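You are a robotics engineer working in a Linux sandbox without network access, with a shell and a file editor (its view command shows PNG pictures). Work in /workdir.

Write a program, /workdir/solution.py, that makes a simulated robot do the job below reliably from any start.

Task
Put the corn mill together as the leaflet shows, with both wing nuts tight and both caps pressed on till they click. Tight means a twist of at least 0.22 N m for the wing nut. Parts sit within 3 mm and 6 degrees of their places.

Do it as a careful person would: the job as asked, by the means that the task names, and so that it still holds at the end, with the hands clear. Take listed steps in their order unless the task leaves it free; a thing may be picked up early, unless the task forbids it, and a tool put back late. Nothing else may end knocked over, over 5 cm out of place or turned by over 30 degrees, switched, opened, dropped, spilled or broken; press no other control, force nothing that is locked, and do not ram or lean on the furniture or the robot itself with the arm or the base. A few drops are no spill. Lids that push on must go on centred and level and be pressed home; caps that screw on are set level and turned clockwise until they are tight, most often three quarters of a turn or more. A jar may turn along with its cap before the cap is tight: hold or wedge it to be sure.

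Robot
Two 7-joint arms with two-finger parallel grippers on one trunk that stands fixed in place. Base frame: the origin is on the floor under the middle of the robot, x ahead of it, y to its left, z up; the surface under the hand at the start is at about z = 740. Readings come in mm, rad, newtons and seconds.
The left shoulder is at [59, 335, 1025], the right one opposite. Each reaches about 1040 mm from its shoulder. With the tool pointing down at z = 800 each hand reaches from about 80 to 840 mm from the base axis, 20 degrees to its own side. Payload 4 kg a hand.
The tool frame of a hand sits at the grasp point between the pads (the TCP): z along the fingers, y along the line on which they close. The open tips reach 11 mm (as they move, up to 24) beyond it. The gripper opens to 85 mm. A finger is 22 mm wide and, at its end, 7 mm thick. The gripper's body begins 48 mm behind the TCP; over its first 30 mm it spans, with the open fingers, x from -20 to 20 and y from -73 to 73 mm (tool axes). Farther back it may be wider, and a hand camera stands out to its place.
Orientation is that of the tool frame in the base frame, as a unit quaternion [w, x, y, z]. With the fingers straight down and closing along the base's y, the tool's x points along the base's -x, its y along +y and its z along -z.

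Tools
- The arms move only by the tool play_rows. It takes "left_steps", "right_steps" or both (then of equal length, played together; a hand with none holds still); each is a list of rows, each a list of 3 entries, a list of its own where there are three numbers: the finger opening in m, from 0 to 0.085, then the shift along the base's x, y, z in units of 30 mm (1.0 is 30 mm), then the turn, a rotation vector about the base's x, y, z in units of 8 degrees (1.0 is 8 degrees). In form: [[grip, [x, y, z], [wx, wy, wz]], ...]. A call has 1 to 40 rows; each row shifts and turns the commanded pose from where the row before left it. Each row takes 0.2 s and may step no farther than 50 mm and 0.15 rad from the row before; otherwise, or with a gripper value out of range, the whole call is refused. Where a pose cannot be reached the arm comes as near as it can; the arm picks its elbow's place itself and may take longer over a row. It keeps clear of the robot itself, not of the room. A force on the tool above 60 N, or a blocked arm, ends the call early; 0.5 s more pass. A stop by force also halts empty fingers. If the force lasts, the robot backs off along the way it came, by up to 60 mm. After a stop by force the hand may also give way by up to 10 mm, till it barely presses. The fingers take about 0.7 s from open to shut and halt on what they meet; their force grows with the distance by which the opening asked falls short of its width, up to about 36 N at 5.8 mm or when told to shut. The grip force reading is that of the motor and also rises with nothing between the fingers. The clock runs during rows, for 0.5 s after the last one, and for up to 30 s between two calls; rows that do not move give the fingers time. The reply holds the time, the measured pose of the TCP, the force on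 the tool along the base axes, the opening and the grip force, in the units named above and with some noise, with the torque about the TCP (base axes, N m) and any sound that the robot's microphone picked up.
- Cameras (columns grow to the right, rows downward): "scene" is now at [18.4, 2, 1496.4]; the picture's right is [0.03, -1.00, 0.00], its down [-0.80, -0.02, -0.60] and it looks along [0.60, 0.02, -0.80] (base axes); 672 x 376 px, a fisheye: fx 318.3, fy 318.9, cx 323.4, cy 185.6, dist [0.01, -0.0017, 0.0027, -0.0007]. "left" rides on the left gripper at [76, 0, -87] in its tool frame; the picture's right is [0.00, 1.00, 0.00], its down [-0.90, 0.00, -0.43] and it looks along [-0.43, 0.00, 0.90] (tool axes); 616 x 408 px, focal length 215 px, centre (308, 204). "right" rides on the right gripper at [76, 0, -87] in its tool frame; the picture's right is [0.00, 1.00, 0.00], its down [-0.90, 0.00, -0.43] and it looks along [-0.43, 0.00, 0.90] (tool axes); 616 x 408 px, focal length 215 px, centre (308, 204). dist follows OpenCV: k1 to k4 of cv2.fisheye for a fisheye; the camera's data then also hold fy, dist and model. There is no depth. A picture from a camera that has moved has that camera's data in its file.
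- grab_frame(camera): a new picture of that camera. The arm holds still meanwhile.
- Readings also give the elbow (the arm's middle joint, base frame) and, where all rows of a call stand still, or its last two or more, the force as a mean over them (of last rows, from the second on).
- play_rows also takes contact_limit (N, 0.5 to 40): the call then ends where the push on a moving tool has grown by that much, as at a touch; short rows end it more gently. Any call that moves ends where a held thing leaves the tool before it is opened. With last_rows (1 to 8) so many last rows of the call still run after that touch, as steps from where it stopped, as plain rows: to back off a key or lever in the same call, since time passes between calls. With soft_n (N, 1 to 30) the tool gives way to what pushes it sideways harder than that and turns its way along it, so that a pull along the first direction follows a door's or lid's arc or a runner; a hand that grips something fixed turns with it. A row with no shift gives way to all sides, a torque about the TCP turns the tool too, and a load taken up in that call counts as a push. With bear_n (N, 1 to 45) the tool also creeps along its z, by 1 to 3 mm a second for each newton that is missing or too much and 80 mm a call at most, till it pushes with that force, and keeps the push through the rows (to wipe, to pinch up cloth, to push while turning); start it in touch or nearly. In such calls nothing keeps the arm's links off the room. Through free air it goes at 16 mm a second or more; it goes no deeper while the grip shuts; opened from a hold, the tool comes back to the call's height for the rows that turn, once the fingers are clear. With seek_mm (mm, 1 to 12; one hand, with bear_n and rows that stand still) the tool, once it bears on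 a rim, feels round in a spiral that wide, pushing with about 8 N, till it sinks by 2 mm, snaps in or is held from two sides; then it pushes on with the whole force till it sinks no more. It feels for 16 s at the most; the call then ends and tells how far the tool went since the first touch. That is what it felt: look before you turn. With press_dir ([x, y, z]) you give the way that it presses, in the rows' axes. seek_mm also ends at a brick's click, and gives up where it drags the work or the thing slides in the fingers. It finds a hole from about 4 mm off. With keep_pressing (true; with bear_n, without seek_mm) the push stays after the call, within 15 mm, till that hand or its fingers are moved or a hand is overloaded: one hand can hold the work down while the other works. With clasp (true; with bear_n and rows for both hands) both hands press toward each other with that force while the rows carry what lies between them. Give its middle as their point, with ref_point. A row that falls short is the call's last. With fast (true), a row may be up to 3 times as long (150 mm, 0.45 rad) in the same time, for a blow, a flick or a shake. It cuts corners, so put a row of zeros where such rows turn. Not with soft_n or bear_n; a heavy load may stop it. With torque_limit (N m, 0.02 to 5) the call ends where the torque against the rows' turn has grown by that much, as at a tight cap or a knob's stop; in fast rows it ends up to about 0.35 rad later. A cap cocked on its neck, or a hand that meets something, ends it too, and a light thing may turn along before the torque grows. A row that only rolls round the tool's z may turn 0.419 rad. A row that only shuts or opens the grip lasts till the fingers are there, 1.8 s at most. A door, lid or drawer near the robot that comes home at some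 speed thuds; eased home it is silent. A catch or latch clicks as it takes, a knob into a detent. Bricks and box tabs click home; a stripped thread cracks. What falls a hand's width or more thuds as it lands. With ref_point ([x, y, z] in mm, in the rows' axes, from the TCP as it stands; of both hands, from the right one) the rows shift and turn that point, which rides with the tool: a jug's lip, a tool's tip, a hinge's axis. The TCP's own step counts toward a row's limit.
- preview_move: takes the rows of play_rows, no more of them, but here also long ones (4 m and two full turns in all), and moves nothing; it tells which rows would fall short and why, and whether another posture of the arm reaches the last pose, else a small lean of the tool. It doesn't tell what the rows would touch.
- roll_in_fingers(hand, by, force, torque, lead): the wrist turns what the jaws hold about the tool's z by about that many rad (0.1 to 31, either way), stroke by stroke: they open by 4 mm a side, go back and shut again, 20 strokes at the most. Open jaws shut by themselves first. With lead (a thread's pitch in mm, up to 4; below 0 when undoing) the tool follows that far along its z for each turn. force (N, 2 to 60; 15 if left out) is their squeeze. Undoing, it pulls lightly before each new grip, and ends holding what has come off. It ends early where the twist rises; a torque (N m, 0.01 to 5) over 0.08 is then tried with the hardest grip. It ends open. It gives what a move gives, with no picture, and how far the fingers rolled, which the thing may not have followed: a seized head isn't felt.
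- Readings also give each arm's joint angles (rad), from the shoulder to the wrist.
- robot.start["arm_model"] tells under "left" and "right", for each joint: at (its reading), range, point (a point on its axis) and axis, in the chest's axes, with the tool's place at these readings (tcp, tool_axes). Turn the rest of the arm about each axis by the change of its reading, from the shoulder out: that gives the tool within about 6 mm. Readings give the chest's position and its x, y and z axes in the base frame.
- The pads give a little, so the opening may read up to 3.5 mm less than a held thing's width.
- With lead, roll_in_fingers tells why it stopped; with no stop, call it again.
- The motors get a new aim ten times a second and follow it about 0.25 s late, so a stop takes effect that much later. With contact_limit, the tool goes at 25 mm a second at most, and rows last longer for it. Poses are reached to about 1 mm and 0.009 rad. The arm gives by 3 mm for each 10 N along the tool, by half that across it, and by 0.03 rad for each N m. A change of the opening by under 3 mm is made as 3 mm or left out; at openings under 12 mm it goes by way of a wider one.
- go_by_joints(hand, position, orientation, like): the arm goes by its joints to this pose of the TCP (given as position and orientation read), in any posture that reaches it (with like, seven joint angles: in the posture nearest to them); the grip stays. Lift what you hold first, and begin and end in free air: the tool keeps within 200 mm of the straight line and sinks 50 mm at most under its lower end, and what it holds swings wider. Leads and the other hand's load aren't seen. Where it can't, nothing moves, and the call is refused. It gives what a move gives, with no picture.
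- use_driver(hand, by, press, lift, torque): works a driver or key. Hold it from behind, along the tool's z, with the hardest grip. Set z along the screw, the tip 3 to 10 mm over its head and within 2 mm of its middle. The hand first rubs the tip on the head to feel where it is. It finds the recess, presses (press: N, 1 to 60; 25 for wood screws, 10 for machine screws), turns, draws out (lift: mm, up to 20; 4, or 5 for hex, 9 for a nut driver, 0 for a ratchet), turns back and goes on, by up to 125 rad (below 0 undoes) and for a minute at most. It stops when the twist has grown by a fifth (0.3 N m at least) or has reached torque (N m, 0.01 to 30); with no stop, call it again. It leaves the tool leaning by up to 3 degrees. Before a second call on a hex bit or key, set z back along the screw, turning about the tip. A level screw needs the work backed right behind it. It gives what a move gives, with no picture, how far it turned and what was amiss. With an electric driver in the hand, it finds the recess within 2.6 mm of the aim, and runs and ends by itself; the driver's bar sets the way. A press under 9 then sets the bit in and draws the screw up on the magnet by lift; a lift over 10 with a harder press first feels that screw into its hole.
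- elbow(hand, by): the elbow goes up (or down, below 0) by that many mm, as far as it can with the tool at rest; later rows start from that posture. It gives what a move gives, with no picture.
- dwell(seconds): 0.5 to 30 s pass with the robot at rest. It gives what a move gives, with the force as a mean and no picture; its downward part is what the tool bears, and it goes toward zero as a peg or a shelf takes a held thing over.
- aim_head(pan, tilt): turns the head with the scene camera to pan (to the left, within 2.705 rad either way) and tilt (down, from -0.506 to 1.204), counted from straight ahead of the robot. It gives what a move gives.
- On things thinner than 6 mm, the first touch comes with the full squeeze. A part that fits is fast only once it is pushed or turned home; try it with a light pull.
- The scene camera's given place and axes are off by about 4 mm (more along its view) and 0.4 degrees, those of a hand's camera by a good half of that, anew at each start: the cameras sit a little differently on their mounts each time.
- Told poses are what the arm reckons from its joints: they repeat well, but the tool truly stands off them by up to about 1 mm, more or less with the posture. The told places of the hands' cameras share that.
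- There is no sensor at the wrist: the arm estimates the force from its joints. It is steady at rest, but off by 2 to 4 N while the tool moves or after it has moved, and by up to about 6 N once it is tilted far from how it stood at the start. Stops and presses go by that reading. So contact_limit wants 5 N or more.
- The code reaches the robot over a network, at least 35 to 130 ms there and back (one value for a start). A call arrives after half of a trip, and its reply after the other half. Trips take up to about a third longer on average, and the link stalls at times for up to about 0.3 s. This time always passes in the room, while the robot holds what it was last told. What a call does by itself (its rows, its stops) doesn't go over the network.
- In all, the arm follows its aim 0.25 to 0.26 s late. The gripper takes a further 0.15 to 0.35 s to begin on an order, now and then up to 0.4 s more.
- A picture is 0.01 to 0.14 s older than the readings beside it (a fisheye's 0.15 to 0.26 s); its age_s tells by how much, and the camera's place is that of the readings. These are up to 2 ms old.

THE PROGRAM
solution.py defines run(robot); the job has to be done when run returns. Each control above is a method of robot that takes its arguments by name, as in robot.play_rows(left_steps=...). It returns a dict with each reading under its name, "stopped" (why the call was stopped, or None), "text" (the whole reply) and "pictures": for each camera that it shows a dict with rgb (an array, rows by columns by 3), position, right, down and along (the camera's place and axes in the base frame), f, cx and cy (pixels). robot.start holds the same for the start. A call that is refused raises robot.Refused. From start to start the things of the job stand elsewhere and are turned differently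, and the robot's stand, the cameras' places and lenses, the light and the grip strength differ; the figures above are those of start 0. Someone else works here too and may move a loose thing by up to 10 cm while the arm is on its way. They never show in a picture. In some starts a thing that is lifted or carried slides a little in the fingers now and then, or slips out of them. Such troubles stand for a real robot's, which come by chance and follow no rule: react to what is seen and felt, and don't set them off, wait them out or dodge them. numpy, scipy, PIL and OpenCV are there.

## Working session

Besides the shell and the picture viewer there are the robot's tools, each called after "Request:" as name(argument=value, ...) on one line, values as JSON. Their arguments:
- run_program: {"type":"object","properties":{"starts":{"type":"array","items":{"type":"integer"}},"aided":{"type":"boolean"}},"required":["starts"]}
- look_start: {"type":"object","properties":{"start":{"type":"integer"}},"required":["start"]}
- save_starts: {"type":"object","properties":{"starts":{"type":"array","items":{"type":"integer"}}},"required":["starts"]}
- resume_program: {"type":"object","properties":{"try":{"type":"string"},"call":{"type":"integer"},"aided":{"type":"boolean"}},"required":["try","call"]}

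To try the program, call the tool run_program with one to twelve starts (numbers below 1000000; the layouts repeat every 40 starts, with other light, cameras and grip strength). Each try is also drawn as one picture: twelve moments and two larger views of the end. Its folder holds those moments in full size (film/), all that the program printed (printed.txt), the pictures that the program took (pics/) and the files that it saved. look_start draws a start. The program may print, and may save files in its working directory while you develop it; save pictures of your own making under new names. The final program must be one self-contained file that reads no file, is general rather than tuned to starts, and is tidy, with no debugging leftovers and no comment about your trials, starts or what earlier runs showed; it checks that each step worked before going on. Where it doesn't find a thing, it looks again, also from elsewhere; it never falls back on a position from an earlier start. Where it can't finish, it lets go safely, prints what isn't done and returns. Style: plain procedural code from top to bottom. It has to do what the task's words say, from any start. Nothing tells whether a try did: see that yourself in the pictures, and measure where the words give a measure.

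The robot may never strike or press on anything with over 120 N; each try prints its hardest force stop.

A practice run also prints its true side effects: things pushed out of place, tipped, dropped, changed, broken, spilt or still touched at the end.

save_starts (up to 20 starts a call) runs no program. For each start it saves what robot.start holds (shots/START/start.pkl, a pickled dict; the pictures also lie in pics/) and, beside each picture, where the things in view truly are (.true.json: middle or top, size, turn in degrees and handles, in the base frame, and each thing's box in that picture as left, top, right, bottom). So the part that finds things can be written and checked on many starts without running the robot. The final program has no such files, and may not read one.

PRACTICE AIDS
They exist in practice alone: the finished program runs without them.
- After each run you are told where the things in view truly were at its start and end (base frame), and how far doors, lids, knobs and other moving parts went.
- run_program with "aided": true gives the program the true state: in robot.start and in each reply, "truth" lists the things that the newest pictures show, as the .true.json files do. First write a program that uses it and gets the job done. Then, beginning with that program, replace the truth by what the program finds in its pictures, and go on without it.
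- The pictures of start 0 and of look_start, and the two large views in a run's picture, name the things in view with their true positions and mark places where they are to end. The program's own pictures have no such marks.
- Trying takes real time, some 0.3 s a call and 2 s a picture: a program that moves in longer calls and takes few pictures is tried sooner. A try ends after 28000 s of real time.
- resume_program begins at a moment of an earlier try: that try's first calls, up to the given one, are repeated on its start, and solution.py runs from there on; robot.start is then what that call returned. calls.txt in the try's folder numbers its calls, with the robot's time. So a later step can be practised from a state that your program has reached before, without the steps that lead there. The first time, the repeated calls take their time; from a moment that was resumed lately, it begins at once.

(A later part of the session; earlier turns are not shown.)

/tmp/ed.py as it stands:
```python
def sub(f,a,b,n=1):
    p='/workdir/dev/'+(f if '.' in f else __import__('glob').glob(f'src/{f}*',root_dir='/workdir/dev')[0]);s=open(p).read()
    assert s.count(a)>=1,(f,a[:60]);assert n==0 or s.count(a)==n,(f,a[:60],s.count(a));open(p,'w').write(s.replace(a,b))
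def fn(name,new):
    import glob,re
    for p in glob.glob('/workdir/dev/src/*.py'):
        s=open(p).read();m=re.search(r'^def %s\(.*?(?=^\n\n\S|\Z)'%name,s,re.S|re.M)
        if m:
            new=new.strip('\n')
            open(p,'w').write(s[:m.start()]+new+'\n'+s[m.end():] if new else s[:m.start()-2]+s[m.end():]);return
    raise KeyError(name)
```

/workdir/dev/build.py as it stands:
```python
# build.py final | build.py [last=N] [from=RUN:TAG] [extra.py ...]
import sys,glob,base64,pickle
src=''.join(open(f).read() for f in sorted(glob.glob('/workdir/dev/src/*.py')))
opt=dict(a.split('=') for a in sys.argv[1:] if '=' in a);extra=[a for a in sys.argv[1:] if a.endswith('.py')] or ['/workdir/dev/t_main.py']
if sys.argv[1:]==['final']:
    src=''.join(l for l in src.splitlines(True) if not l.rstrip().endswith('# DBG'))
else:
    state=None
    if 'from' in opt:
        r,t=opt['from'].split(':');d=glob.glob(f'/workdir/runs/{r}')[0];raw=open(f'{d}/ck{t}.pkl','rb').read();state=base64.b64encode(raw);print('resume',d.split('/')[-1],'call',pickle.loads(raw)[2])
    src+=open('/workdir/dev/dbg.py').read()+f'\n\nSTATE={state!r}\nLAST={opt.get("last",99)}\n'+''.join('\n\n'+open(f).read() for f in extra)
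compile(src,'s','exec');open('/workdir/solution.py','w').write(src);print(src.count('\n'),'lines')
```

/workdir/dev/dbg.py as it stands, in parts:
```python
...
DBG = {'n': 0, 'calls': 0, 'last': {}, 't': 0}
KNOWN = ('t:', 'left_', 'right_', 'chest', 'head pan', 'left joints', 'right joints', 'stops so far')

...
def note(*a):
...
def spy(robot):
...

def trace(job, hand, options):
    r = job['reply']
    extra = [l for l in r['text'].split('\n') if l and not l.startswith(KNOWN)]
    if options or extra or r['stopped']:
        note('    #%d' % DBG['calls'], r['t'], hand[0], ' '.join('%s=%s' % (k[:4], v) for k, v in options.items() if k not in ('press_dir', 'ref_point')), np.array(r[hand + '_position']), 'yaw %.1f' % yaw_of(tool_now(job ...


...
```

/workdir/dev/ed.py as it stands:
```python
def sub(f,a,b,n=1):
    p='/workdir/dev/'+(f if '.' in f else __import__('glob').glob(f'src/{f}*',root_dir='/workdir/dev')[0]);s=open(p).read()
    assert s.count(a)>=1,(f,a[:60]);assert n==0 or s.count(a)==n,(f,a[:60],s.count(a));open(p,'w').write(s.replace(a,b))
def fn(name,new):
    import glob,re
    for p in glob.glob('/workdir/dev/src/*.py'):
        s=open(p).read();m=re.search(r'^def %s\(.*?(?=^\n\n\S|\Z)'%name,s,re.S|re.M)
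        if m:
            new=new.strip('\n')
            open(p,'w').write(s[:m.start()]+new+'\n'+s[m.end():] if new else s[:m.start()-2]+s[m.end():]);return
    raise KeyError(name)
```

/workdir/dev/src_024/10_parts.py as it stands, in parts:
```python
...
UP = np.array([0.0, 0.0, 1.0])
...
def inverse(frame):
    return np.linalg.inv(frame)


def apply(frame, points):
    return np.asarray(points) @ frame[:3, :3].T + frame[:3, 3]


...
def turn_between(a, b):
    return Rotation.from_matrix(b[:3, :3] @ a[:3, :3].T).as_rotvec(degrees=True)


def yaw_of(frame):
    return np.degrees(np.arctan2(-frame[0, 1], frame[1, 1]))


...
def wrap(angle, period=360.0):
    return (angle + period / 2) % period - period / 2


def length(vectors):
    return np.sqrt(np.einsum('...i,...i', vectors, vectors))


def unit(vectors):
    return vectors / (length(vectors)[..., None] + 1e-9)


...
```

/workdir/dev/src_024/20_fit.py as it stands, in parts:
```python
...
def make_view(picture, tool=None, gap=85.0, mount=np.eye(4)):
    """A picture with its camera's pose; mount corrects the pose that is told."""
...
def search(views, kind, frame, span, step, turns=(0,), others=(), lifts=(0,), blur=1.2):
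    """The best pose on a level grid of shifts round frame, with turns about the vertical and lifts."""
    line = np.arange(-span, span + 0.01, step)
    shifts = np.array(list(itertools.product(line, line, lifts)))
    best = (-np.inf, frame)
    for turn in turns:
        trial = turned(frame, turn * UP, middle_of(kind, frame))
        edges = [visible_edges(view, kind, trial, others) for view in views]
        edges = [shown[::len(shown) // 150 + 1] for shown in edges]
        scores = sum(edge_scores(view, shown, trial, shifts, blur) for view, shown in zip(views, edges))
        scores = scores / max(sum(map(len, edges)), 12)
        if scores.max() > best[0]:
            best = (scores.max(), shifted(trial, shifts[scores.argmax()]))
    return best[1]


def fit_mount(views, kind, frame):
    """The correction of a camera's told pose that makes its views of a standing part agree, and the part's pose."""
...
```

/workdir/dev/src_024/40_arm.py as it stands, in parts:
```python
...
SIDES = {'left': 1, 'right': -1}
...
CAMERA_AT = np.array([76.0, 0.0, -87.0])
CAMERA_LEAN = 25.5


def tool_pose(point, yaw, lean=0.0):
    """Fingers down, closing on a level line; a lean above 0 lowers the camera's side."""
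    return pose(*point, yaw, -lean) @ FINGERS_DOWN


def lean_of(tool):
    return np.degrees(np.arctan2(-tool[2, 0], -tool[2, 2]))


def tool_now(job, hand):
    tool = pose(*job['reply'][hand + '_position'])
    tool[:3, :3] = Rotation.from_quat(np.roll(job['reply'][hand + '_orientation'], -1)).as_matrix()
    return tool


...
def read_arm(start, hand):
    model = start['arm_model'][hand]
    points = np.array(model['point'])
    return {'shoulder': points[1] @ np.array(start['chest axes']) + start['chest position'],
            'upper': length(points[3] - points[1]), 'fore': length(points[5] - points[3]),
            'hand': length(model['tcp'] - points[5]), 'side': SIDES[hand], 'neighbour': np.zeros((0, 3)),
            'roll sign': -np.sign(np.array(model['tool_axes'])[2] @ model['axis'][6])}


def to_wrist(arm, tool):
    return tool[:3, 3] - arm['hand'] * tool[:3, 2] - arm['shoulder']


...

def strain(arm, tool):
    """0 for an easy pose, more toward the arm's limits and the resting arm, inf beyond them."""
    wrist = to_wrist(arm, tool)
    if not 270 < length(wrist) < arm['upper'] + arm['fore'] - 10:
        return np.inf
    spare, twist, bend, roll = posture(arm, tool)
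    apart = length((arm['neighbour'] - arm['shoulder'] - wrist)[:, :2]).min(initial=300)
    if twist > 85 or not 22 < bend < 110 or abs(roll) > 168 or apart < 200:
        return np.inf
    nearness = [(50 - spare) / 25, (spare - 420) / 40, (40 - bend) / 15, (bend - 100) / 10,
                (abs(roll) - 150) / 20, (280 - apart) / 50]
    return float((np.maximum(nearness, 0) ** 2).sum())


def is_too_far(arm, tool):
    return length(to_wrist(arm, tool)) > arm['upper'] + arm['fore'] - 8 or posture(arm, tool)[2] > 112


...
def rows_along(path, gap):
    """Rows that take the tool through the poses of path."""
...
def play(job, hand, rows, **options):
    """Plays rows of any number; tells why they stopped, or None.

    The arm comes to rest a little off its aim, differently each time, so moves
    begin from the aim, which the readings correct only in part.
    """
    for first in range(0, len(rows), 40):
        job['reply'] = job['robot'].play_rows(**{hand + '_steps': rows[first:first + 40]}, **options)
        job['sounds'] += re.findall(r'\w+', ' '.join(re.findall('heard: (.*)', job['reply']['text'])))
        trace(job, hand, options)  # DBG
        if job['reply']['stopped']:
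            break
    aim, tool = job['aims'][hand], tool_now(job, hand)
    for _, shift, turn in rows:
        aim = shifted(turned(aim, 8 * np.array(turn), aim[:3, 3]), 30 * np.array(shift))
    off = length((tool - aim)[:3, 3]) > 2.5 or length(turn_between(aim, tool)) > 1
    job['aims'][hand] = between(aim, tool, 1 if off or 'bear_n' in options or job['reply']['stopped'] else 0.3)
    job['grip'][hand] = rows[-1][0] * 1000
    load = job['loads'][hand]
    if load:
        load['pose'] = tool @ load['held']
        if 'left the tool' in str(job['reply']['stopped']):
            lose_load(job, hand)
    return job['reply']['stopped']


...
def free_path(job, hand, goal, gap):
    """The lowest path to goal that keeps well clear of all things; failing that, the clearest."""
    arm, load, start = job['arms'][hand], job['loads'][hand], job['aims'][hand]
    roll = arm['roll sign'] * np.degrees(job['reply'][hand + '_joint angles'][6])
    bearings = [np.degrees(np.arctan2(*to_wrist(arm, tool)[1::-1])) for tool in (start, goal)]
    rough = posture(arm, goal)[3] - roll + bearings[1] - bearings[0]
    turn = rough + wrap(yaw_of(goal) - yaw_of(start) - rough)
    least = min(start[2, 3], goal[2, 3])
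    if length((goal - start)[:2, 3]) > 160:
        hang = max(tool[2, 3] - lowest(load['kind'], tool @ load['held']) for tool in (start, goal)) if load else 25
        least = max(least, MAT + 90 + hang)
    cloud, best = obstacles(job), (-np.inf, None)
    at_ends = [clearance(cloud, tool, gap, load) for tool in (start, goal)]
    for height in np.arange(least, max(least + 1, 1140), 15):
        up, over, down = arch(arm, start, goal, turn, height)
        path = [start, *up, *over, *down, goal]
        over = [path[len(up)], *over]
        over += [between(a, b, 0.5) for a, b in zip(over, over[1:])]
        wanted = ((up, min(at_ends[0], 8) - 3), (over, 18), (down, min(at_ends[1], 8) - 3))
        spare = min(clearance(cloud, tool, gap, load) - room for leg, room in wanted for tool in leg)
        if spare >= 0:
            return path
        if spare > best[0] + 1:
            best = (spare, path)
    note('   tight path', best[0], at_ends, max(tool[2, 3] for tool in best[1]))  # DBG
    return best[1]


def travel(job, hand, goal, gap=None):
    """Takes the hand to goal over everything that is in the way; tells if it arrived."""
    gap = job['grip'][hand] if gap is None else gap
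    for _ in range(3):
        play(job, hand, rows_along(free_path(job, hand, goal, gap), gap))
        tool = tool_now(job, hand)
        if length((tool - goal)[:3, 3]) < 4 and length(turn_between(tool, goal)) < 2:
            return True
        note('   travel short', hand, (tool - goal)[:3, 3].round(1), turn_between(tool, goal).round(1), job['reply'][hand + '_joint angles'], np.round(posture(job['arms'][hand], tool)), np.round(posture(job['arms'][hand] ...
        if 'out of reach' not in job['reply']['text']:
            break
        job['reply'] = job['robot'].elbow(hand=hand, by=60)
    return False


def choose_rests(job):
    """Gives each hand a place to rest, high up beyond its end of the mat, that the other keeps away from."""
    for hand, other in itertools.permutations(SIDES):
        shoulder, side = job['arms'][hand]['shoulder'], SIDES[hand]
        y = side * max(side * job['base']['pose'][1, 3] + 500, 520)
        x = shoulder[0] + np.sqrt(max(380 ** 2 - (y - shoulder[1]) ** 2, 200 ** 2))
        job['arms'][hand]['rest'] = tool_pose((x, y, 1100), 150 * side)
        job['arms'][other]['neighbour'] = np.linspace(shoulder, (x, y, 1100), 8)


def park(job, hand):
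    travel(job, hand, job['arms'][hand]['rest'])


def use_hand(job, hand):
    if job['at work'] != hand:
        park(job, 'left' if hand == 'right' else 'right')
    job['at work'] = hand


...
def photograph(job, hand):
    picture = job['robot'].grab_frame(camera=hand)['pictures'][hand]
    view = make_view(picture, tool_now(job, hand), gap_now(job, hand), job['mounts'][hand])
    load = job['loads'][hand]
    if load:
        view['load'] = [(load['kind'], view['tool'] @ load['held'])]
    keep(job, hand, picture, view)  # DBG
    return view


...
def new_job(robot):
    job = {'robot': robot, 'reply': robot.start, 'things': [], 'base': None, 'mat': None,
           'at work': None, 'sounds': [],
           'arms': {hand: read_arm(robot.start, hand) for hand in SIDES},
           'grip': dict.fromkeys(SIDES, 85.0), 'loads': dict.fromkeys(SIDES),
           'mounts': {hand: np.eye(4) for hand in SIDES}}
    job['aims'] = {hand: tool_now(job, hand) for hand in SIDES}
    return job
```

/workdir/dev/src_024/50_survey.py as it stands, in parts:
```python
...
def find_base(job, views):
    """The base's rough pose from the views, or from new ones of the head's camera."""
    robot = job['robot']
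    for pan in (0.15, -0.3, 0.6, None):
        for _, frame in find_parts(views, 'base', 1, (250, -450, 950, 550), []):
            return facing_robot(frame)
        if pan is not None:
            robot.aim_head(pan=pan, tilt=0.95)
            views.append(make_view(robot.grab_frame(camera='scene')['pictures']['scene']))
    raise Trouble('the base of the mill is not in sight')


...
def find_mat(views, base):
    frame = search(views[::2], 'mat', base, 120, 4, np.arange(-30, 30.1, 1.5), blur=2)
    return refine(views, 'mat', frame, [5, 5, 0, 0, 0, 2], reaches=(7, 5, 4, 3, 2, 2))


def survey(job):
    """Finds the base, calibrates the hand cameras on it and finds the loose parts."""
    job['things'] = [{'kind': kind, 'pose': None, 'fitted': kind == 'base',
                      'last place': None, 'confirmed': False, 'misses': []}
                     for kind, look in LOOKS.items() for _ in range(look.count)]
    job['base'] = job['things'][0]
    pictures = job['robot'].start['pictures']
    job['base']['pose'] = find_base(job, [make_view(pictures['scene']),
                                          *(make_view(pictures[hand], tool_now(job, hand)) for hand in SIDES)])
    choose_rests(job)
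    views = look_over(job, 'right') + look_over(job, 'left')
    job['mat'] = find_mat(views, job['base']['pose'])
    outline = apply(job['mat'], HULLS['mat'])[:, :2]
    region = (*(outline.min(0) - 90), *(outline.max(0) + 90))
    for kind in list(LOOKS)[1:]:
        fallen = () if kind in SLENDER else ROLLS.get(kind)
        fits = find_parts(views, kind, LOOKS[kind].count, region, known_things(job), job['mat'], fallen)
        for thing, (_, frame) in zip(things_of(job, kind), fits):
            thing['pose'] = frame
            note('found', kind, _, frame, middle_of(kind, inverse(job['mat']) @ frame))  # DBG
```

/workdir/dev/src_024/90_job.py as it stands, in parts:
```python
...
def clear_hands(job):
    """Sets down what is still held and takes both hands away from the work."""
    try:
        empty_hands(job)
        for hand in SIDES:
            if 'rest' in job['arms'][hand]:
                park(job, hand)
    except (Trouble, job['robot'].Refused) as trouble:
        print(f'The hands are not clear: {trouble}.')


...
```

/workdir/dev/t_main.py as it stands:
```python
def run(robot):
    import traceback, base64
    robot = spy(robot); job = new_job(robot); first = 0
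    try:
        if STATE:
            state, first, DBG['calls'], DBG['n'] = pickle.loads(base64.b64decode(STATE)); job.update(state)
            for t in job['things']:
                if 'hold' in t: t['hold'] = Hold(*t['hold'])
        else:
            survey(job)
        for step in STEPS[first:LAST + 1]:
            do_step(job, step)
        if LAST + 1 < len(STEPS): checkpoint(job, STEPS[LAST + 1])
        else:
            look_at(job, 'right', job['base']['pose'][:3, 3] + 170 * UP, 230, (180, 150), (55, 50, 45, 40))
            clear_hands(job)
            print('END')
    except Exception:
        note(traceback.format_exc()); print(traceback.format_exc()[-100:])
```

```bash
cd /workdir/dev; cat > /tmp/p.py <<'E'
import sys;sys.path.insert(0,'/workdir/dev')
from ed import *
# ---------------- arms
sub('40','''CAMERA_LEAN = 25.5
''','''CAMERA_LEAN = 25.5
# The table stands against a wall: hands and wrists stay within this distance of the mat's middle.
ROOM = 590.0
''')
sub('40','''def tool_now(job, hand):''','''def ask(job, control, **arguments):
    """Uses a control of the robot, and keeps its readings and the sounds heard meanwhile."""
    reply = getattr(job['robot'], control)(**arguments)
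    job['reply'] = {**job['reply'], **reply}
    job['sounds'] += re.findall(r'\\w+', ' '.join(re.findall('heard: (.*)', reply['text'])))
    trace(job, control, arguments)  # DBG
    return reply


def tool_now(job, hand):''')
sub('40',"""'side': SIDES[hand], 'neighbour': np.zeros((0, 3)),""","""'neighbour': None, 'mat': None, 'rest': None,""")
fn('posture','''
def to_elbow(arm, wrist):
    """The way from the shoulder to the elbow when that is as high as it can be."""
    along = (arm['upper'] ** 2 - arm['fore'] ** 2 + wrist @ wrist) / (2 * length(wrist))
    upward = unit(np.cross(wrist, np.cross(UP, wrist)))
    return along * unit(wrist) + np.sqrt(max(arm['upper'] ** 2 - along ** 2, 1)) * upward


def posture(arm, tool):
    """The arm's spare reach, and its wrist's twist, bend and roll with the elbow up."""
    wrist = to_wrist(arm, tool)
    spare = arm['upper'] + arm['fore'] - length(wrist)
    forearm = unit(wrist - to_elbow(arm, wrist))
    hinge = unit(np.cross(forearm, tool[:3, 2]))
    twist = np.arccos(hinge @ unit(np.cross(UP, wrist)))
    bend = np.arccos(forearm @ tool[:3, 2])
    roll = np.arctan2(-hinge @ tool[:3, 0], hinge @ tool[:3, 1])
    return spare, np.degrees(twist), np.degrees(bend), wrap(np.degrees(roll) - 180)
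''')
fn('strain','''
def strain(arm, tool):
    """0 for an easy pose, more toward the arm's limits, the resting arm and the wall, inf beyond them."""
    wrist = to_wrist(arm, tool)
    if not 265 < length(wrist) < arm['upper'] + arm['fore'] - 9:
        return np.inf
    spare, twist, bend, roll = posture(arm, tool)
    apart = length((arm['neighbour'] - arm['shoulder'] - wrist)[:, :2]).min()
    out = abs((np.array([arm['shoulder'] + wrist, tool[:3, 3]]) - arm['mat'][:3, 3]) @ arm['mat'][:3, 0]).max()
    if twist > 95 or not 20 < bend < 111 or abs(roll) > 170 or apart < 195 or out > ROOM:
        return np.inf
    nearness = [(50 - spare) / 25, (spare - 420) / 40, (40 - bend) / 15, (bend - 100) / 10, (twist - 78) / 6,
                (abs(roll) - 150) / 20, (280 - apart) / 50, (out - ROOM + 40) / 25]
    return float((np.maximum(nearness, 0) ** 2).sum())
''')
sub('40','''        job['reply'] = job['robot'].play_rows(**{hand + '_steps': rows[first:first + 40]}, **options)
        job['sounds'] += re.findall(r'\\w+', ' '.join(re.findall('heard: (.*)', job['reply']['text'])))
        trace(job, hand, options)  # DBG
        if job['reply']['stopped']:
''','''        if ask(job, 'play_rows', **{hand + '_steps': rows[first:first + 40]}, **options)['stopped']:
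''')
sub('40','''keeps well clear of all things; failing that, the clearest."""''','''keeps well clear of all things; failing that the clearest, or None."""''')
sub('40','''    return best[1]


def travel''','''    return best[1] if best[0] > -14 else None


def raise_elbow(job, hand):
    """The elbow wanders sideways as the hand turns; brings it back up, away from the wall."""
    arm = job['arms'][hand]
    for _ in range(3):
        way = arm['shoulder'] + to_elbow(arm, to_wrist(arm, tool_now(job, hand))) - job['reply'][hand + '_elbow']
        if length(way) > 70 and way[2] > 3:
            ask(job, 'elbow', hand=hand, by=float(way[2] + 3))


def travel''')
fn('travel','''
def travel(job, hand, goal, gap=None):
    """Takes the hand to goal over everything that is in the way; tells if it arrived."""
    gap = job['grip'][hand] if gap is None else gap
    for _ in range(3):
        raise_elbow(job, hand)
        path = None if is_too_far(job['arms'][hand], goal) else free_path(job, hand, goal, gap)
        if path is None:
            note('   travel refused', hand, goal)  # DBG
            return False
        rows = rows_along(path, gap)
        stages = 1 + int(sum(8 * length(np.array(turn)) for _, _, turn in rows) / 150)
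        for stage in np.array_split(range(len(rows)), stages):
            if play(job, hand, [rows[i] for i in stage]):
                return False
            raise_elbow(job, hand)
        tool = tool_now(job, hand)
        if length((tool - goal)[:3, 3]) < 4 and length(turn_between(tool, goal)) < 2:
            return True
        note('   travel short', hand, (tool - goal)[:3, 3].round(1), turn_between(tool, goal).round(1), job['reply'][hand + '_joint angles'], np.round(posture(job['arms'][hand], tool)), np.round(posture(job['arms'][hand], goal)))  # DBG
        if length(np.array(job['reply'][hand + '_force'])[:2]) > 12:
            break
    return False
''')
fn('choose_rests','''
def choose_rests(job):
    """Gives each hand a place to rest, high up beyond its end of the mat, that the other keeps away from."""
    for hand, other in itertools.permutations(SIDES):
        arm, x = job['arms'][hand], -SIDES[hand] * (ROOM - 30)
        shoulder = apply(inverse(job['mat']), arm['shoulder'])
        y = shoulder[1] + np.sqrt(max(350 ** 2 - (x - shoulder[0]) ** 2, 200 ** 2))
        arm['rest'] = tool_pose(apply(job['mat'], [x, y, 350]), 150 * SIDES[hand])
        arm['mat'] = job['mat']
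        job['arms'][other]['neighbour'] = np.linspace(arm['shoulder'], arm['rest'][:3, 3], 8)
''')
fn('use_hand','''
def unwind(job, hand):
    """Undoes, at the place of rest, the turn that the shoulder and the upper arm have made against each other."""
    if park(job, hand):
        shoulder, pitch, upper, *others = job['reply'][hand + '_joint angles']
        ask(job, 'go_by_joints', hand=hand, like=[shoulder - upper, pitch * np.cos(upper), 0.0, *others],
            position=job['reply'][hand + '_position'], orientation=job['reply'][hand + '_orientation'])
        job['aims'][hand] = tool_now(job, hand)


def use_hand(job, hand):
    if job['at work'] != hand:
        park(job, 'left' if hand == 'right' else 'right')
    job['at work'] = hand
    if abs(job['reply'][hand + '_joint angles'][2]) > 1.9 and not job['loads'][hand]:
        unwind(job, hand)
''')
sub('40',"    travel(job, hand, job['arms'][hand]['rest'])","    return travel(job, hand, job['arms'][hand]['rest'])")
sub('40',"job['robot'].grab_frame(camera=hand)","ask(job, 'grab_frame', camera=hand)")
sub('40',"'at work': None, 'sounds': [],","'done': 0, 'at work': None, 'sounds': [],")
sub('50',"""    robot = job['robot']
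""","")
sub('50',"robot.aim_head(pan=pan, tilt=0.95)","ask(job, 'aim_head', pan=pan, tilt=0.95)")
sub('50',"robot.grab_frame(camera='scene')","ask(job, 'grab_frame', camera='scene')")
sub('50',"""    job['base']['pose'] = find_base(job, [make_view(pictures['scene']),
                                          *(make_view(pictures[hand], tool_now(job, hand)) for hand in SIDES)])
    choose_rests(job)
""","""    views = [make_view(pictures['scene']), *(make_view(pictures[hand], tool_now(job, hand)) for hand in SIDES)]
    job['base']['pose'] = find_base(job, views)
    job['mat'] = find_mat(views, job['base']['pose'])
    choose_rests(job)
""")
sub('90',"if 'rest' in job['arms'][hand]:","if job['arms'][hand]['rest'] is not None:")
sub('dbg.py','''def trace(job, hand, options):
    r = job['reply']
    extra = [l for l in r['text'].split('\\n') if l and not l.startswith(KNOWN)]
''','''def trace(job, control, arguments):
    r = job['reply']
    hand = arguments.get('hand') or ('left' if 'left_steps' in arguments or arguments.get('camera') == 'left' else 'right')
    options = {k: v for k, v in arguments.items() if not k.endswith('_steps') and k not in ('hand', 'camera', 'by')}
    with open('arm.txt', 'a') as o:
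        o.write('%d %s %s %s %s\\n' % (DBG['calls'], control, hand, ' '.join(map(str, r[hand + '_joint angles'])), ' '.join('%.0f' % v for v in (r[hand + '_elbow'] if job['mat'] is None else apply(inverse(job['mat']), r[hand + '_elbow'])))))
    extra = [l for l in r['text'].split('\\n') if l and not l.startswith(KNOWN) and (control != 'grab_frame' or 'heard' in l)]
''')
sub('dbg.py',"'stops so far')","'stops so far', 'hardest press')")
E
python3 /tmp/p.py; cat > t_x.py <<'E'
def swivel(job, hand):
    arm = job['arms'][hand]; w = to_wrist(arm, tool_now(job, hand)); e = np.array(job['reply'][hand + '_elbow']) - arm['shoulder']
    left = unit(np.array([-w[1], w[0], 0])); up = np.cross(unit(w), left)
    return round(np.degrees(np.arctan2(SIDES[hand] * e @ left, e @ up))), round(length(e - to_elbow(arm, w)))
def run(robot):
    robot = spy(robot); job = new_job(robot); rng = np.random.default_rng(1); hand = 'right'
    pictures = job['robot'].start['pictures']
    views = [make_view(pictures['scene']), *(make_view(pictures[hand], tool_now(job, hand)) for hand in SIDES)]
    job['mat'] = find_mat(views, find_base(job, views)); choose_rests(job)
    def show(tag): note(tag, job['reply']['t'], 'sw', swivel(job, hand), np.round(job['reply'][hand + '_joint angles'], 2), tool_now(job, hand)[:3, 3].round(1), round(yaw_of(tool_now(job, hand))), round(lean_of(tool_now(job, hand))))
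    use_hand(job, hand)
    print(list(robot.grab_frame(camera='left')))
    for i in range(14):
        while True:
            g = tool_pose((rng.uniform(280, 650), rng.uniform(-300, 200), rng.uniform(960, 1050)), rng.uniform(0, 360), rng.choice([0, 0, 10, -10, 20, -20, 30, -30]))
            if strain(job['arms'][hand], g) < 3: break
        travel(job, hand, g); show('go')
    park(job, hand); show('park')
    for k in (1.2, 2.4):
        q = list(job['reply'][hand + '_joint angles']); d = k - q[2]; q[0] += d; q[2] += d; q[1] = 0.15 * np.sign(np.cos(k))
        ask(job, 'go_by_joints', hand=hand, like=q, position=job['reply'][hand + '_position'], orientation=job['reply'][hand + '_orientation']); show('wound')
    job['aims'][hand] = tool_now(job, hand)
    travel(job, hand, tool_pose((500, -100, 1000), 180)); show('go')
    use_hand(job, hand); show('unwound')
    travel(job, hand, tool_pose((500, -100, 1000), 180)); show('go')
E
python3 build.py t_x.py
```

```text
2328 lines
```

Request:
run_program(starts=[11], aided=true)

```text
start 11: the program ran to its end; ended at 121 s after 39 calls; force stops 0; side effects: none; picture: runs/026_start11/film.png
truly, at the start (base frame, mm): corn mill base middle [556.0, 190.0, 832.0], turned -84.0 degrees; masa pan middle [569.0, 604.0, 768.0], turned -136.0 degrees; furrowed bed stone middle [573.0, 390.0, 769.0], turned -84.0 degrees; bronze bush middle [437.0, 263.0, 760.0], turned -84.0 degrees; bronze bush middle [443.0, 213.0, 760.0], turned -84.0 degrees; steel spindle middle [623.0, 26.0, 822.0], turned -84.0 degrees; runner stone middle [329.0, 587.0, 769.0], turned -3.0 degrees; feed worm middle [449.0, 158.0, 765.0], turned -84.0 degrees; corn hopper middle [332.0, 338.0, 780.0], turned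 -3.0 degrees; spacer tube middle [630.0, -34.0, 811.0], turned -84.0 degrees; spacer tube middle [635.0, -88.0, 811.0], turned -84.0 degrees; bridge bar middle [389.0, 152.0, 762.0], turned -84.0 degrees; washer middle [408.0, -27.0, 758.0], turned -84.0 degrees; washer middle [413.0, -77.0, 758.0], turned -84.0 degrees; crank arm middle [553.0, -65.0, 788.0], turned -84.0 degrees; wooden crank grip middle [511.0, -147.0, 772.0], turned -36.0 degrees
truly, at the end (base frame, mm): corn mill base middle [556.0, 190.0, 832.0], turned -84.0 degrees; masa pan middle [569.0, 604.0, 768.0], turned -136.0 degrees; furrowed bed stone middle [573.0, 390.0, 769.0], turned -84.0 degrees; bronze bush middle [437.0, 263.0, 760.0], turned -84.0 degrees; bronze bush middle [443.0, 213.0, 760.0], turned -84.0 degrees; steel spindle middle [623.0, 26.0, 822.0], turned -84.0 degrees; runner stone middle [329.0, 587.0, 769.0], turned -3.0 degrees; feed worm middle [449.0, 158.0, 765.0], turned -84.0 degrees; corn hopper middle [332.0, 338.0, 780.0], turned -3.0 degrees; spacer tube middle [630.0, -34.0, 811.0], turned -84.0 degrees; spacer tube middle [635.0, -88.0, 811.0], turned -84.0 degrees; bridge bar middle [389.0, 152.0, 762.0], turned -84.0 degrees; washer middle [408.0, -27.0, 758.0], turned -84.0 degrees; washer middle [413.0, -77.0, 758.0], turned -84.0 degrees; crank arm middle [553.0, -65.0, 788.0], turned -84.0 degrees; wooden crank grip middle [511.0, -147.0, 772.0], turned -36.0 degrees
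['stopped', 'text', 'taken', 'truth', 'pictures']
```

```bash
cd /workdir/dev; ./lg | cut -c1-200; grep -B1 elbow ../runs/026_start11/arm.txt | grep -v "^--" | head -40; awk '$3=="right"{if($11>m)m=$11}END{print m}' ../runs/026_start11/arm.txt
```

```text
go 15.8 sw (-1 3) [ 0.91 0.92 0.06 0.63 -0.05 1.59 1.95] [469.6 175.8 973.1] -19 0
go 21.2 sw (-21 48) [ 0.98 0.86 0.48 0.75 -0.42 1.75 -0.35] [436.9 113.6 996.4] -162 10
go 26.7 sw (-12 45) [ 1.39 0.49 0.4 1.38 -0.03 1.39 -2.09] [ 290. 76.9 1008.6] 119 -10
go 29.2 sw (3 13) [ 0.3 0.53 -0.08 1.54 -0.4 1.4 -0.84] [392.3 -73.7 971.8] 145 30
go 32 sw (-1 3) [ 0.71 0.15 0.08 1.78 0.15 1.3 -2.06] [ 355.8 -169.2 1027.6] 101 -10
go 35.7 sw (-1 4) [ 0.36 0.21 0.09 1.63 -0.05 1.47 -0.17] [ 382.7 -220. 1046.9] -174 10
go 41.2 sw (22 51) [ 0.6 0.83 -0.44 0.75 0.32 1.61 1.72] [ 510.2 88.5 1014.8] -30 0
go 45.7 sw (6 27) [ 0.65 0.34 -0.24 1.62 -0.01 1.34 2.65] [ 295.4 -35.5 1001.2] 22 -10
go 49.2 sw (1 4) [ 0.38 0.88 0.01 0.76 -0.35 1.57 1.77] [595.7 -3.4 983.1] -58 -20
go 60.7 sw (-12 54) [ 1. 0.28 0.62 1.7 -0.41 0.94 -2.44] [ 468.5 -44.6 1028.1] 53 20
go 70.4 sw (0 1) [ 0.71 -0.03 -0.06 2.06 0.56 1.21 1.26] [ 350.3 -259. 1036.7] -50 30
go 74.5 sw (-1 6) [ 0.26 0.17 0.13 2.14 -0.75 0.58 1.37] [ 454.9 -162.7 960.8] -128 -30
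go 78 sw (-38 64) [ 1.09 1.03 0.77 0.57 -0.39 1.43 -0.82] [577.9 181.9 973.5] 174 -20
go 85.8 sw (-3 6) [ 0.41 0.96 0.11 0.44 -0.13 1.92 2.92] [ 610.6 -88. 1013.5] 9 -10
park 92.5 sw (-6 26) [ 0.47 0.1 0.73 1.6 -0.07 1.47 0.78] [ 409.6 -388.4 1099.7] -150 0
    #27 94.6 r like=[0.942, 0.15, 1.2, 1.599, -0.072, 1.466, 0.782] posi=[409.6, -388.4, 1099.7] orie=[-0.001, 0.966, 0.257, 0.001] [ 410.1 -388.4 1099.4] yaw -150.0 F [0.9 1.6 0.6] Tz 0.1 gap 85.2 | 
wound 94.6 sw (-15 64) [ 0.86 0.17 1.24 1.61 -0.17 1.48 0.91] [ 410.1 -388.4 1099.4] -150 0
    #28 98.5 r like=[2.021, -0.15, 2.4, 1.607, -0.169, 1.482, 0.913] posi=[410.1, -388.4, 1099.4] orie=[-0.003, 0.966, 0.259, 0.002] [ 410.3 -388.1 1099.3] yaw -149.8 F [ 0.6 -0.9 3.6] Tz 0.08 gap 85.
wound 98.5 sw (6 28) [ 2.08 -0.14 2.18 1.6 0.11 1.46 0.62] [ 410.3 -388.1 1099.3] -150 0
    #30 102.4 r  [ 499.4 -100.1 1000.5] yaw 179.9 F [ 0.8 0.5 -0.3] Tz 0.02 gap 85.2 | right hand out of reach, approached as far as the arm can: row 1
    #31 103.3 r  [ 499.5 -100.2 1000.5] yaw 179.9 F [ 0.8 0.5 -0.2] Tz 0.02 gap 85.2 | right hand out of reach, approached as far as the arm can: row 1
    #32 104.3 r  [ 499.5 -100.2 1000.5] yaw 179.9 F [ 0.8 0.5 -0.3] Tz 0.03 gap 85.2 | right hand out of reach, approached as far as the arm can: row 1
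go 104.3 sw (30 117) [ 3.06 -0.62 2.21 1.4 0.5 1.37 -0.85] [ 499.5 -100.2 1000.5] 180 0
    #33 105.2 r  [ 499.5 -100.2 1000.5] yaw 179.9 F [ 0.8 0.6 -0.2] Tz 0.02 gap 85.2 | right hand out of reach, approached as far as the arm can: row 1
    #34 106.2 r  [ 499.5 -100.2 1000.5] yaw 179.9 F [ 0.8 0.6 -0.3] Tz 0.03 gap 85.2 | right hand out of reach, approached as far as the arm can: row 1
    #35 107.1 r  [ 499.5 -100.2 1000.5] yaw 179.9 F [ 0.8 0.5 -0.3] Tz 0.03 gap 85.2 | right hand out of reach, approached as far as the arm can: row 1
    #38 118.2 r like=[-0.07699999999999996, 0.06870885645357025, 0.0, 1.607, 0.127, 1.463, 0.588] posi=[409.1, -388.4, 1100.6] orie=[0.001, 0.966, 0.257, 0.001] [ 409.2 -388.4 1100.6] yaw -150.0 F [0.
unwound 118.2 sw (0 0) [-0.09 0.1 0.08 1.58 0. 1.46 0.7 ] [ 409.2 -388.4 1100.6] -150 0
go 121 sw (3 12) [ 0.43 0.48 -0.08 1.38 0.04 1.28 -0.51] [500.1 -99.6 999.5] -180 0
1 elbow left -0.168 0.44 0.161 1.368 -0.07 1.339 -2.813 -207 -261 655
7 play_rows right 1.7 0.604 0.972 1.388 -0.325 1.445 -1.824 222 -507 618
8 elbow right 1.389 0.49 0.396 1.375 -0.033 1.393 -2.087 275 -447 645
13 play_rows right 0.297 0.429 -0.777 1.613 0.192 1.361 2.435 440 -340 659
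14 elbow right 0.653 0.337 -0.243 1.625 -0.007 1.342 2.649 398 -389 672
16 play_rows right 0.895 0.681 0.667 1.112 -0.405 1.468 -0.41 279 -316 599
17 elbow right 0.674 0.635 0.201 1.094 -0.12 1.421 -0.602 335 -296 613
29 play_rows right 3.037 -0.637 2.162 1.398 0.531 1.384 -0.881 502 -266 616
30 elbow right 3.056 -0.618 2.213 1.4 0.496 1.368 -0.853 495 -272 621
31 elbow right 3.056 -0.618 2.213 1.4 0.496 1.368 -0.853 495 -272 621
32 elbow right 3.056 -0.618 2.213 1.4 0.496 1.368 -0.853 495 -272 621
33 elbow right 3.056 -0.618 2.213 1.4 0.496 1.368 -0.853 495 -272 621
34 elbow right 3.056 -0.618 2.213 1.4 0.496 1.368 -0.853 495 -272 621
35 elbow right 3.056 -0.618 2.213 1.4 0.496 1.368 -0.853 495 -272 621
36 play_rows right 1.801 -0.387 1.55 1.611 0.389 1.539 0.258 615 -480 667
37 elbow right 1.995 -0.143 2.072 1.607 0.127 1.463 0.588 512 -479 692
615
```

```bash
cd /workdir/dev; wc -l src/*; ls; cat src/10_parts.py
```

```text
   288 src/10_parts.py
   216 src/20_fit.py
   290 src/30_find.py
   352 src/40_arm.py
   104 src/50_survey.py
   370 src/60_pick.py
   336 src/70_fit_on.py
   169 src/80_fasten.py
   105 src/90_job.py
  2230 total
ba.py
bias.py
build.py
core.py
dbg.py
dims.py
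ed.py
kin.py
lg
lib0.py
meas.py
mont.py
slid.py
src
src_021
src_023
src_024
st
stats.py
t1.py
t10.py
t11.py
t12.py
t2.py
t3.py
t4.py
t5.py
t6.py
t7.py
t8.py
t9.py
t_main.py
t_small.py
t_survey.py
t_x.py
things1.pkl
tr.py
tune.py
vw.py
zc.py
"""Puts the corn mill together in the leaflet's order.

Every part has a small solid model. The models' edges are fitted to the pictures
of the hand cameras to find a part, to see how it sits in the fingers and to see
that it is home. Lengths are mm, angles degrees, poses 4 x 4 matrices.
"""
import collections
import itertools
import pickle  # DBG
import re

import cv2
import numpy as np
from scipy.spatial.transform import Rotation

cv2.setNumThreads(1)

TABLE, MAT = 740.0, 750.0
UP = np.array([0.0, 0.0, 1.0])


# ---------------------------------------------------------------- poses

def pose(x=0.0, y=0.0, z=0.0, yaw=0.0, pitch=0.0):
    c, s = np.cos(np.radians(yaw)), np.sin(np.radians(yaw))
    cp, sp = np.cos(np.radians(pitch)), np.sin(np.radians(pitch))
    return np.array([[c * cp, -s, c * sp, x], [s * cp, c, s * sp, y],
                     [-sp, 0, cp, z], [0, 0, 0, 1.0]])


def inverse(frame):
    return np.linalg.inv(frame)


def apply(frame, points):
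    return np.asarray(points) @ frame[:3, :3].T + frame[:3, 3]


def shifted(frame, by):
    return pose(*by) @ frame


def turned(frame, rotation_vector, about):
    turn = np.eye(4)
    turn[:3, :3] = cv2.Rodrigues(np.radians(rotation_vector).astype(float))[0]
    turn[:3, 3] = about - turn[:3, :3] @ about
    return turn @ frame


def turn_between(a, b):
    return Rotation.from_matrix(b[:3, :3] @ a[:3, :3].T).as_rotvec(degrees=True)


def yaw_of(frame):
    return np.degrees(np.arctan2(-frame[0, 1], frame[1, 1]))


def heading_of(frame):
    """Like yaw_of, for a part that may be rolled about its x."""
    return np.degrees(np.arctan2(frame[1, 0], frame[0, 0]))


def roll_of(frame):
    return np.degrees(np.arctan2(frame[2, 1], frame[2, 2]))


def is_lying(frame):
    return frame[2, 2] < 0.8


def wrap(angle, period=360.0):
    return (angle + period / 2) % period - period / 2


def length(vectors):
    return np.sqrt(np.einsum('...i,...i', vectors, vectors))


def unit(vectors):
    return vectors / (length(vectors)[..., None] + 1e-9)


# ---------------------------------------------------------------- solid models

def rod(radius, z0, z1, x=0.0, top=None):
    return {'x': x, 'r': (radius, top or radius), 'z': (z0, z1)}


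def slab(corners, z0, z1, top=None):
    corners = np.array([corners, top or corners], float)
    normals = unit(np.roll(corners[0], -1, 0) - corners[0]) @ [[0, -1], [1, 0]]
    return {'corners': corners, 'normals': normals, 'offsets': (normals * corners).sum(2).T, 'z': (z0, z1)}


def oblong(long, wide, x=0.0, y=0.0):
    a, b = long / 2, wide / 2
    return [(x + a, y - b), (x + a, y + b), (x - a, y + b), (x - a, y - b)]


def block(long, wide, z0, z1, x=0.0, y=0.0):
    return slab(oblong(long, wide, x, y), z0, z1)


def wing(side):
    root, belly, tip = (oblong(long, 3.8, side * x) for long, x in ((4, 6.5), (10.4, 13.6), (6, 13.9)))
    return [slab(root, 2.2, 14.9, belly), slab(belly, 14.9, 19.8, tip)]


def hole(shape):
    return dict(shape, hole=True)


POST_X, PIN_X, WEIGHT_X = 98.0, 90.0, -48.0
OCTAGON = [(115.5, -30), (115.5, 30), (60, 61.5), (-60, 61.5),
           (-115.5, 30), (-115.5, -30), (-60, -61.5), (60, -61.5)]

# Each part from the middle of its foot; a hole cuts the shapes that come before it.
SHAPES = {
    'base': [slab(OCTAGON, 0, 15.4), rod(23, 15.4, 22), block(19.7, 19.7, 22, 31),
             rod(3.9, 15.4, 164.5, POST_X), rod(3.9, 15.4, 164.5, -POST_X)],
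    'pan': [rod(76, 0, 36), hole(rod(73, 3, 37)), hole(rod(24.6, -1, 3.01))],
    'bed stone': [rod(49.8, 0, 23.5), rod(12.8, 23.5, 38), hole(rod(7.3, 10, 39))],
    'bush': [rod(11, 12, 20), rod(6.7, 0, 12), hole(rod(5.2, -1, 21))],
    'spindle': [rod(4.9, 0, 110), block(12, 12, 20, 37.5), block(7, 7, 110, 132.5),
                rod(2.8, 132.5, 143.5)],
    'runner stone': [rod(49.9, 0, 23.5), rod(27.3, 23.5, 38), hole(rod(21.2, -1, 39)),
                     rod(13.2, 24, 38), block(44, 8, 24, 38), hole(block(12.8, 12.8, -1, 39))],
    'worm': [rod(11, 2, 26), rod(9.3, 0, 30), hole(rod(5.3, -1, 31))],
    'hopper': [rod(52, 44, 60), rod(32, 14, 44, top=51.5), rod(32, 0, 14), hole(rod(49, 44, 61)),
               hole(rod(29, 14, 44.01, top=49)), hole(rod(29, -1, 14.01))],
    'tube': [rod(8.9, 0, 122), hole(rod(4.9, -1, 123))],
    'bridge': [block(228, 32, 0, 10), hole(rod(7.3, -1, 11)),
               hole(rod(4.6, -1, 11, POST_X)), hole(rod(4.6, -1, 11, -POST_X))],
    'washer': [rod(8, 0, 1.6), hole(rod(4.3, -1, 3))],
    'wing nut': [*wing(1), *wing(-1), rod(8.2, 0, 11.8), hole(rod(4.7, -1, 12))],
    'crank': [block(148, 13.8, 15.2, 22, 26), rod(15.6, 14.5, 33.8, WEIGHT_X), rod(11, 0, 22),
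              rod(3.9, 22, 66.5, PIN_X), rod(2.3, 66.5, 75, PIN_X), hole(block(7.4, 7.4, -1, 23))],
    'black cap': [rod(10.1, 0, 15)],
    'grip': [rod(11.9, 5, 43.8), rod(8, 0, 5), hole(rod(4.2, -1, 45))],
    'blue cap': [rod(7.1, 0, 12.6)],
    'mat': [block(868, 315, TABLE - MAT, 0, y=-60)],
    'post': [rod(3.9, 110, 164.5)],
}
SOLIDS = {kind: [shape for shape in SHAPES[kind] if 'hole' not in shape] for kind in SHAPES}


def shape_distance(shape, points):
    z0, z1 = shape['z']
    z = points[..., 2]
    if 'r' in shape:
        flat = np.sqrt((points[..., 0] - shape['x']) ** 2 + points[..., 1] ** 2)
        flat = flat - np.interp(z, shape['z'], shape['r'])
    else:
        share = np.clip((z - z0) / (z1 - z0), 0, 1)
        flat = np.max([points[..., 0] * a + points[..., 1] * b - low - (high - low) * share
                       for (a, b), (low, high) in zip(shape['normals'], shape['offsets'])], 0)
    return np.maximum(flat, np.maximum(z0 - z, z - z1))


def part_distance(kind, points):
    """About how far points of the part's frame are from it; below 0 inside."""
    distance = np.inf
    for shape in SHAPES[kind]:
        if 'hole' in shape:
            distance = np.maximum(distance, -shape_distance(shape, points))
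        else:
            distance = np.minimum(distance, shape_distance(shape, points))
    return distance


def contour(shape, z, spacing, most=36):
    """Points round a shape at the height z, with their outward normals."""
    if 'r' in shape:
        radius = np.interp(z, shape['z'], shape['r'])
        count = int(np.clip(2 * np.pi * radius / spacing, 12, 2 * most))
        angles = np.arange(count) * 2 * np.pi / count
        normals = np.c_[np.cos(angles), np.sin(angles)]
        points = normals * radius + [shape['x'], 0]
    else:
        points, normals = [], []
        low, high = shape['corners']
        corners = low + (high - low) * np.interp(z, shape['z'], (0, 1))
        for a, b, normal in zip(corners, np.roll(corners, -1, 0), shape['normals']):
            count = int(np.clip(length(b - a) / spacing, 4, most))
            points += [a + (b - a) * (i + 1) / (count + 1) for i in range(count)]
            normals += [normal] * count
    return np.c_[points, np.full(len(points), z)], np.c_[normals, np.zeros(len(points))]


def level_edges(kind):
    """Points and directions of the edges that are level when the part stands."""
    heights = sorted({round(z, 1) for shape in SHAPES[kind] for z in shape['z']})
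    found = []
    for shape, z in itertools.product(SHAPES[kind], heights):
        if shape['z'][0] <= z <= shape['z'][1]:
            points, normals = contour(shape, z, 1.8)
            inside = sum(part_distance(kind, points + a * normals + b * UP) < 0
                         for a in (-0.4, 0.4) for b in (-0.15, 0.15))
            found.append(np.c_[points, np.cross(UP, normals)][inside % 2 == 1])
    return np.unique(np.vstack(found).round(3), axis=0)


def upright_edges(kind, eye):
    """Corners and flanks of the part's solids, as seen from eye in its frame."""
    found = [np.zeros((0, 6))]
    for solid in SOLIDS[kind]:
        z0, z1 = solid['z']
        if z1 - z0 < 5:
            continue
        if 'r' in solid:
            middle = np.array([solid['x'], 0])
            toward = eye[:2] - middle
            spread = np.arccos(min(1.0, max(solid['r']) / (length(toward) + 1e-9)))
            angles = np.arctan2(toward[1], toward[0]) + np.array([-spread, spread])
            sides = np.c_[np.cos(angles), np.sin(angles)] if spread > 0.3 else []
            lines = [[middle + side * r for r in solid['r']] for side in sides]
        else:
            lines = zip(*solid['corners'])
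        count = int(min((z1 - z0) / 2.5, 30))
        for low, high in lines:
            a, b = np.r_[low, z0], np.r_[high, z1]
            points = np.linspace(a, b, count + 2)[1:-1]
            if abs(unit(eye - a) @ unit(b - a)) < 0.985:
                found.append(np.c_[points, np.tile(unit(b - a), (count, 1))])
    return np.vstack(found)


def hull_points(kind):
    """Points all over the part's outside, to keep the hand clear of it."""
    found = []
    for solid in SOLIDS[kind]:
        z0, z1 = solid['z']
        found += [contour(solid, z, 6)[0] for z in np.linspace(z0, z1, int((z1 - z0) / 12) + 2)]
    return np.vstack(found)


EDGES = {kind: level_edges(kind) for kind in SHAPES}
HULLS = {kind: hull_points(kind) for kind in SHAPES}
HEIGHTS = {kind: HULLS[kind][:, 2].max() for kind in SHAPES}
RADII = {kind: length(HULLS[kind][:, :2]).max() for kind in SHAPES}


def middle_of(kind, frame):
    return apply(frame, HEIGHTS[kind] / 2 * UP)


def lowest(kind, frame):
    return apply(frame, HULLS[kind])[:, 2].min()


def resting(kind, place, level, roll=0.0):
    """The pose of a part that rests on a level with its middle over place, rolled about its x."""
    frame = pose(*place[:2])
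    frame = turned(frame, [roll, 0, 0], middle_of(kind, frame))
    return shifted(frame, (level - lowest(kind, frame)) * UP)


def tip_reach(gap):
    """How far the finger tips reach beyond the TCP; they swing on 57 mm links."""
    return 24 - 57 + np.sqrt(57 ** 2 - (gap / 2 - 6) ** 2)


def hand_boxes(gap):
    """Boxes (x0, y0, z0, x1, y1, z1) round half of the hand and its camera, the finger tip first."""
    tip, inner = tip_reach(gap), gap / 2
    return np.array([
        (-11, inner, tip - 38, 11, inner + 7, tip),
        (-11, inner, tip - 45, 11, inner + 15, tip - 16),
        (-19, inner, -48, 19, inner + 32, tip - 38),
        (-19, min(inner, inner / 2 + 4), -48, 19, min(inner + 48, 73), tip - 50),
        (-20, -73, -78, 20, 73, -48),
        (-38, -73, -105, 38, 73, -78),
        (-46, -46, -250, 46, 46, -105),
        (-65, -65, -380, 65, 65, -250),
        (61, -15, -118, 99, 15, -82),
        (0, -48, -185, 75, 48, -140)])


def hand_distance(points, gap):
    """About how far points of the tool frame are from the hand."""
    folded = np.array([points[..., 0].ravel(), abs(points[..., 1]).ravel(), points[..., 2].ravel()])
    distances = [np.maximum(box[:3] - folded, folded - box[3:]).max(0) for box in hand_boxes(gap)[..., None]]
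    return np.min(distances, 0).reshape(points.shape[:-1])


def hand_depths(tool, gap):
    """The height of the lowest point of each of the hand's boxes."""
    return tool[2, 3] + (hand_boxes(gap).reshape(-1, 2, 3) * tool[2, :3]).min(1).sum(1)
```

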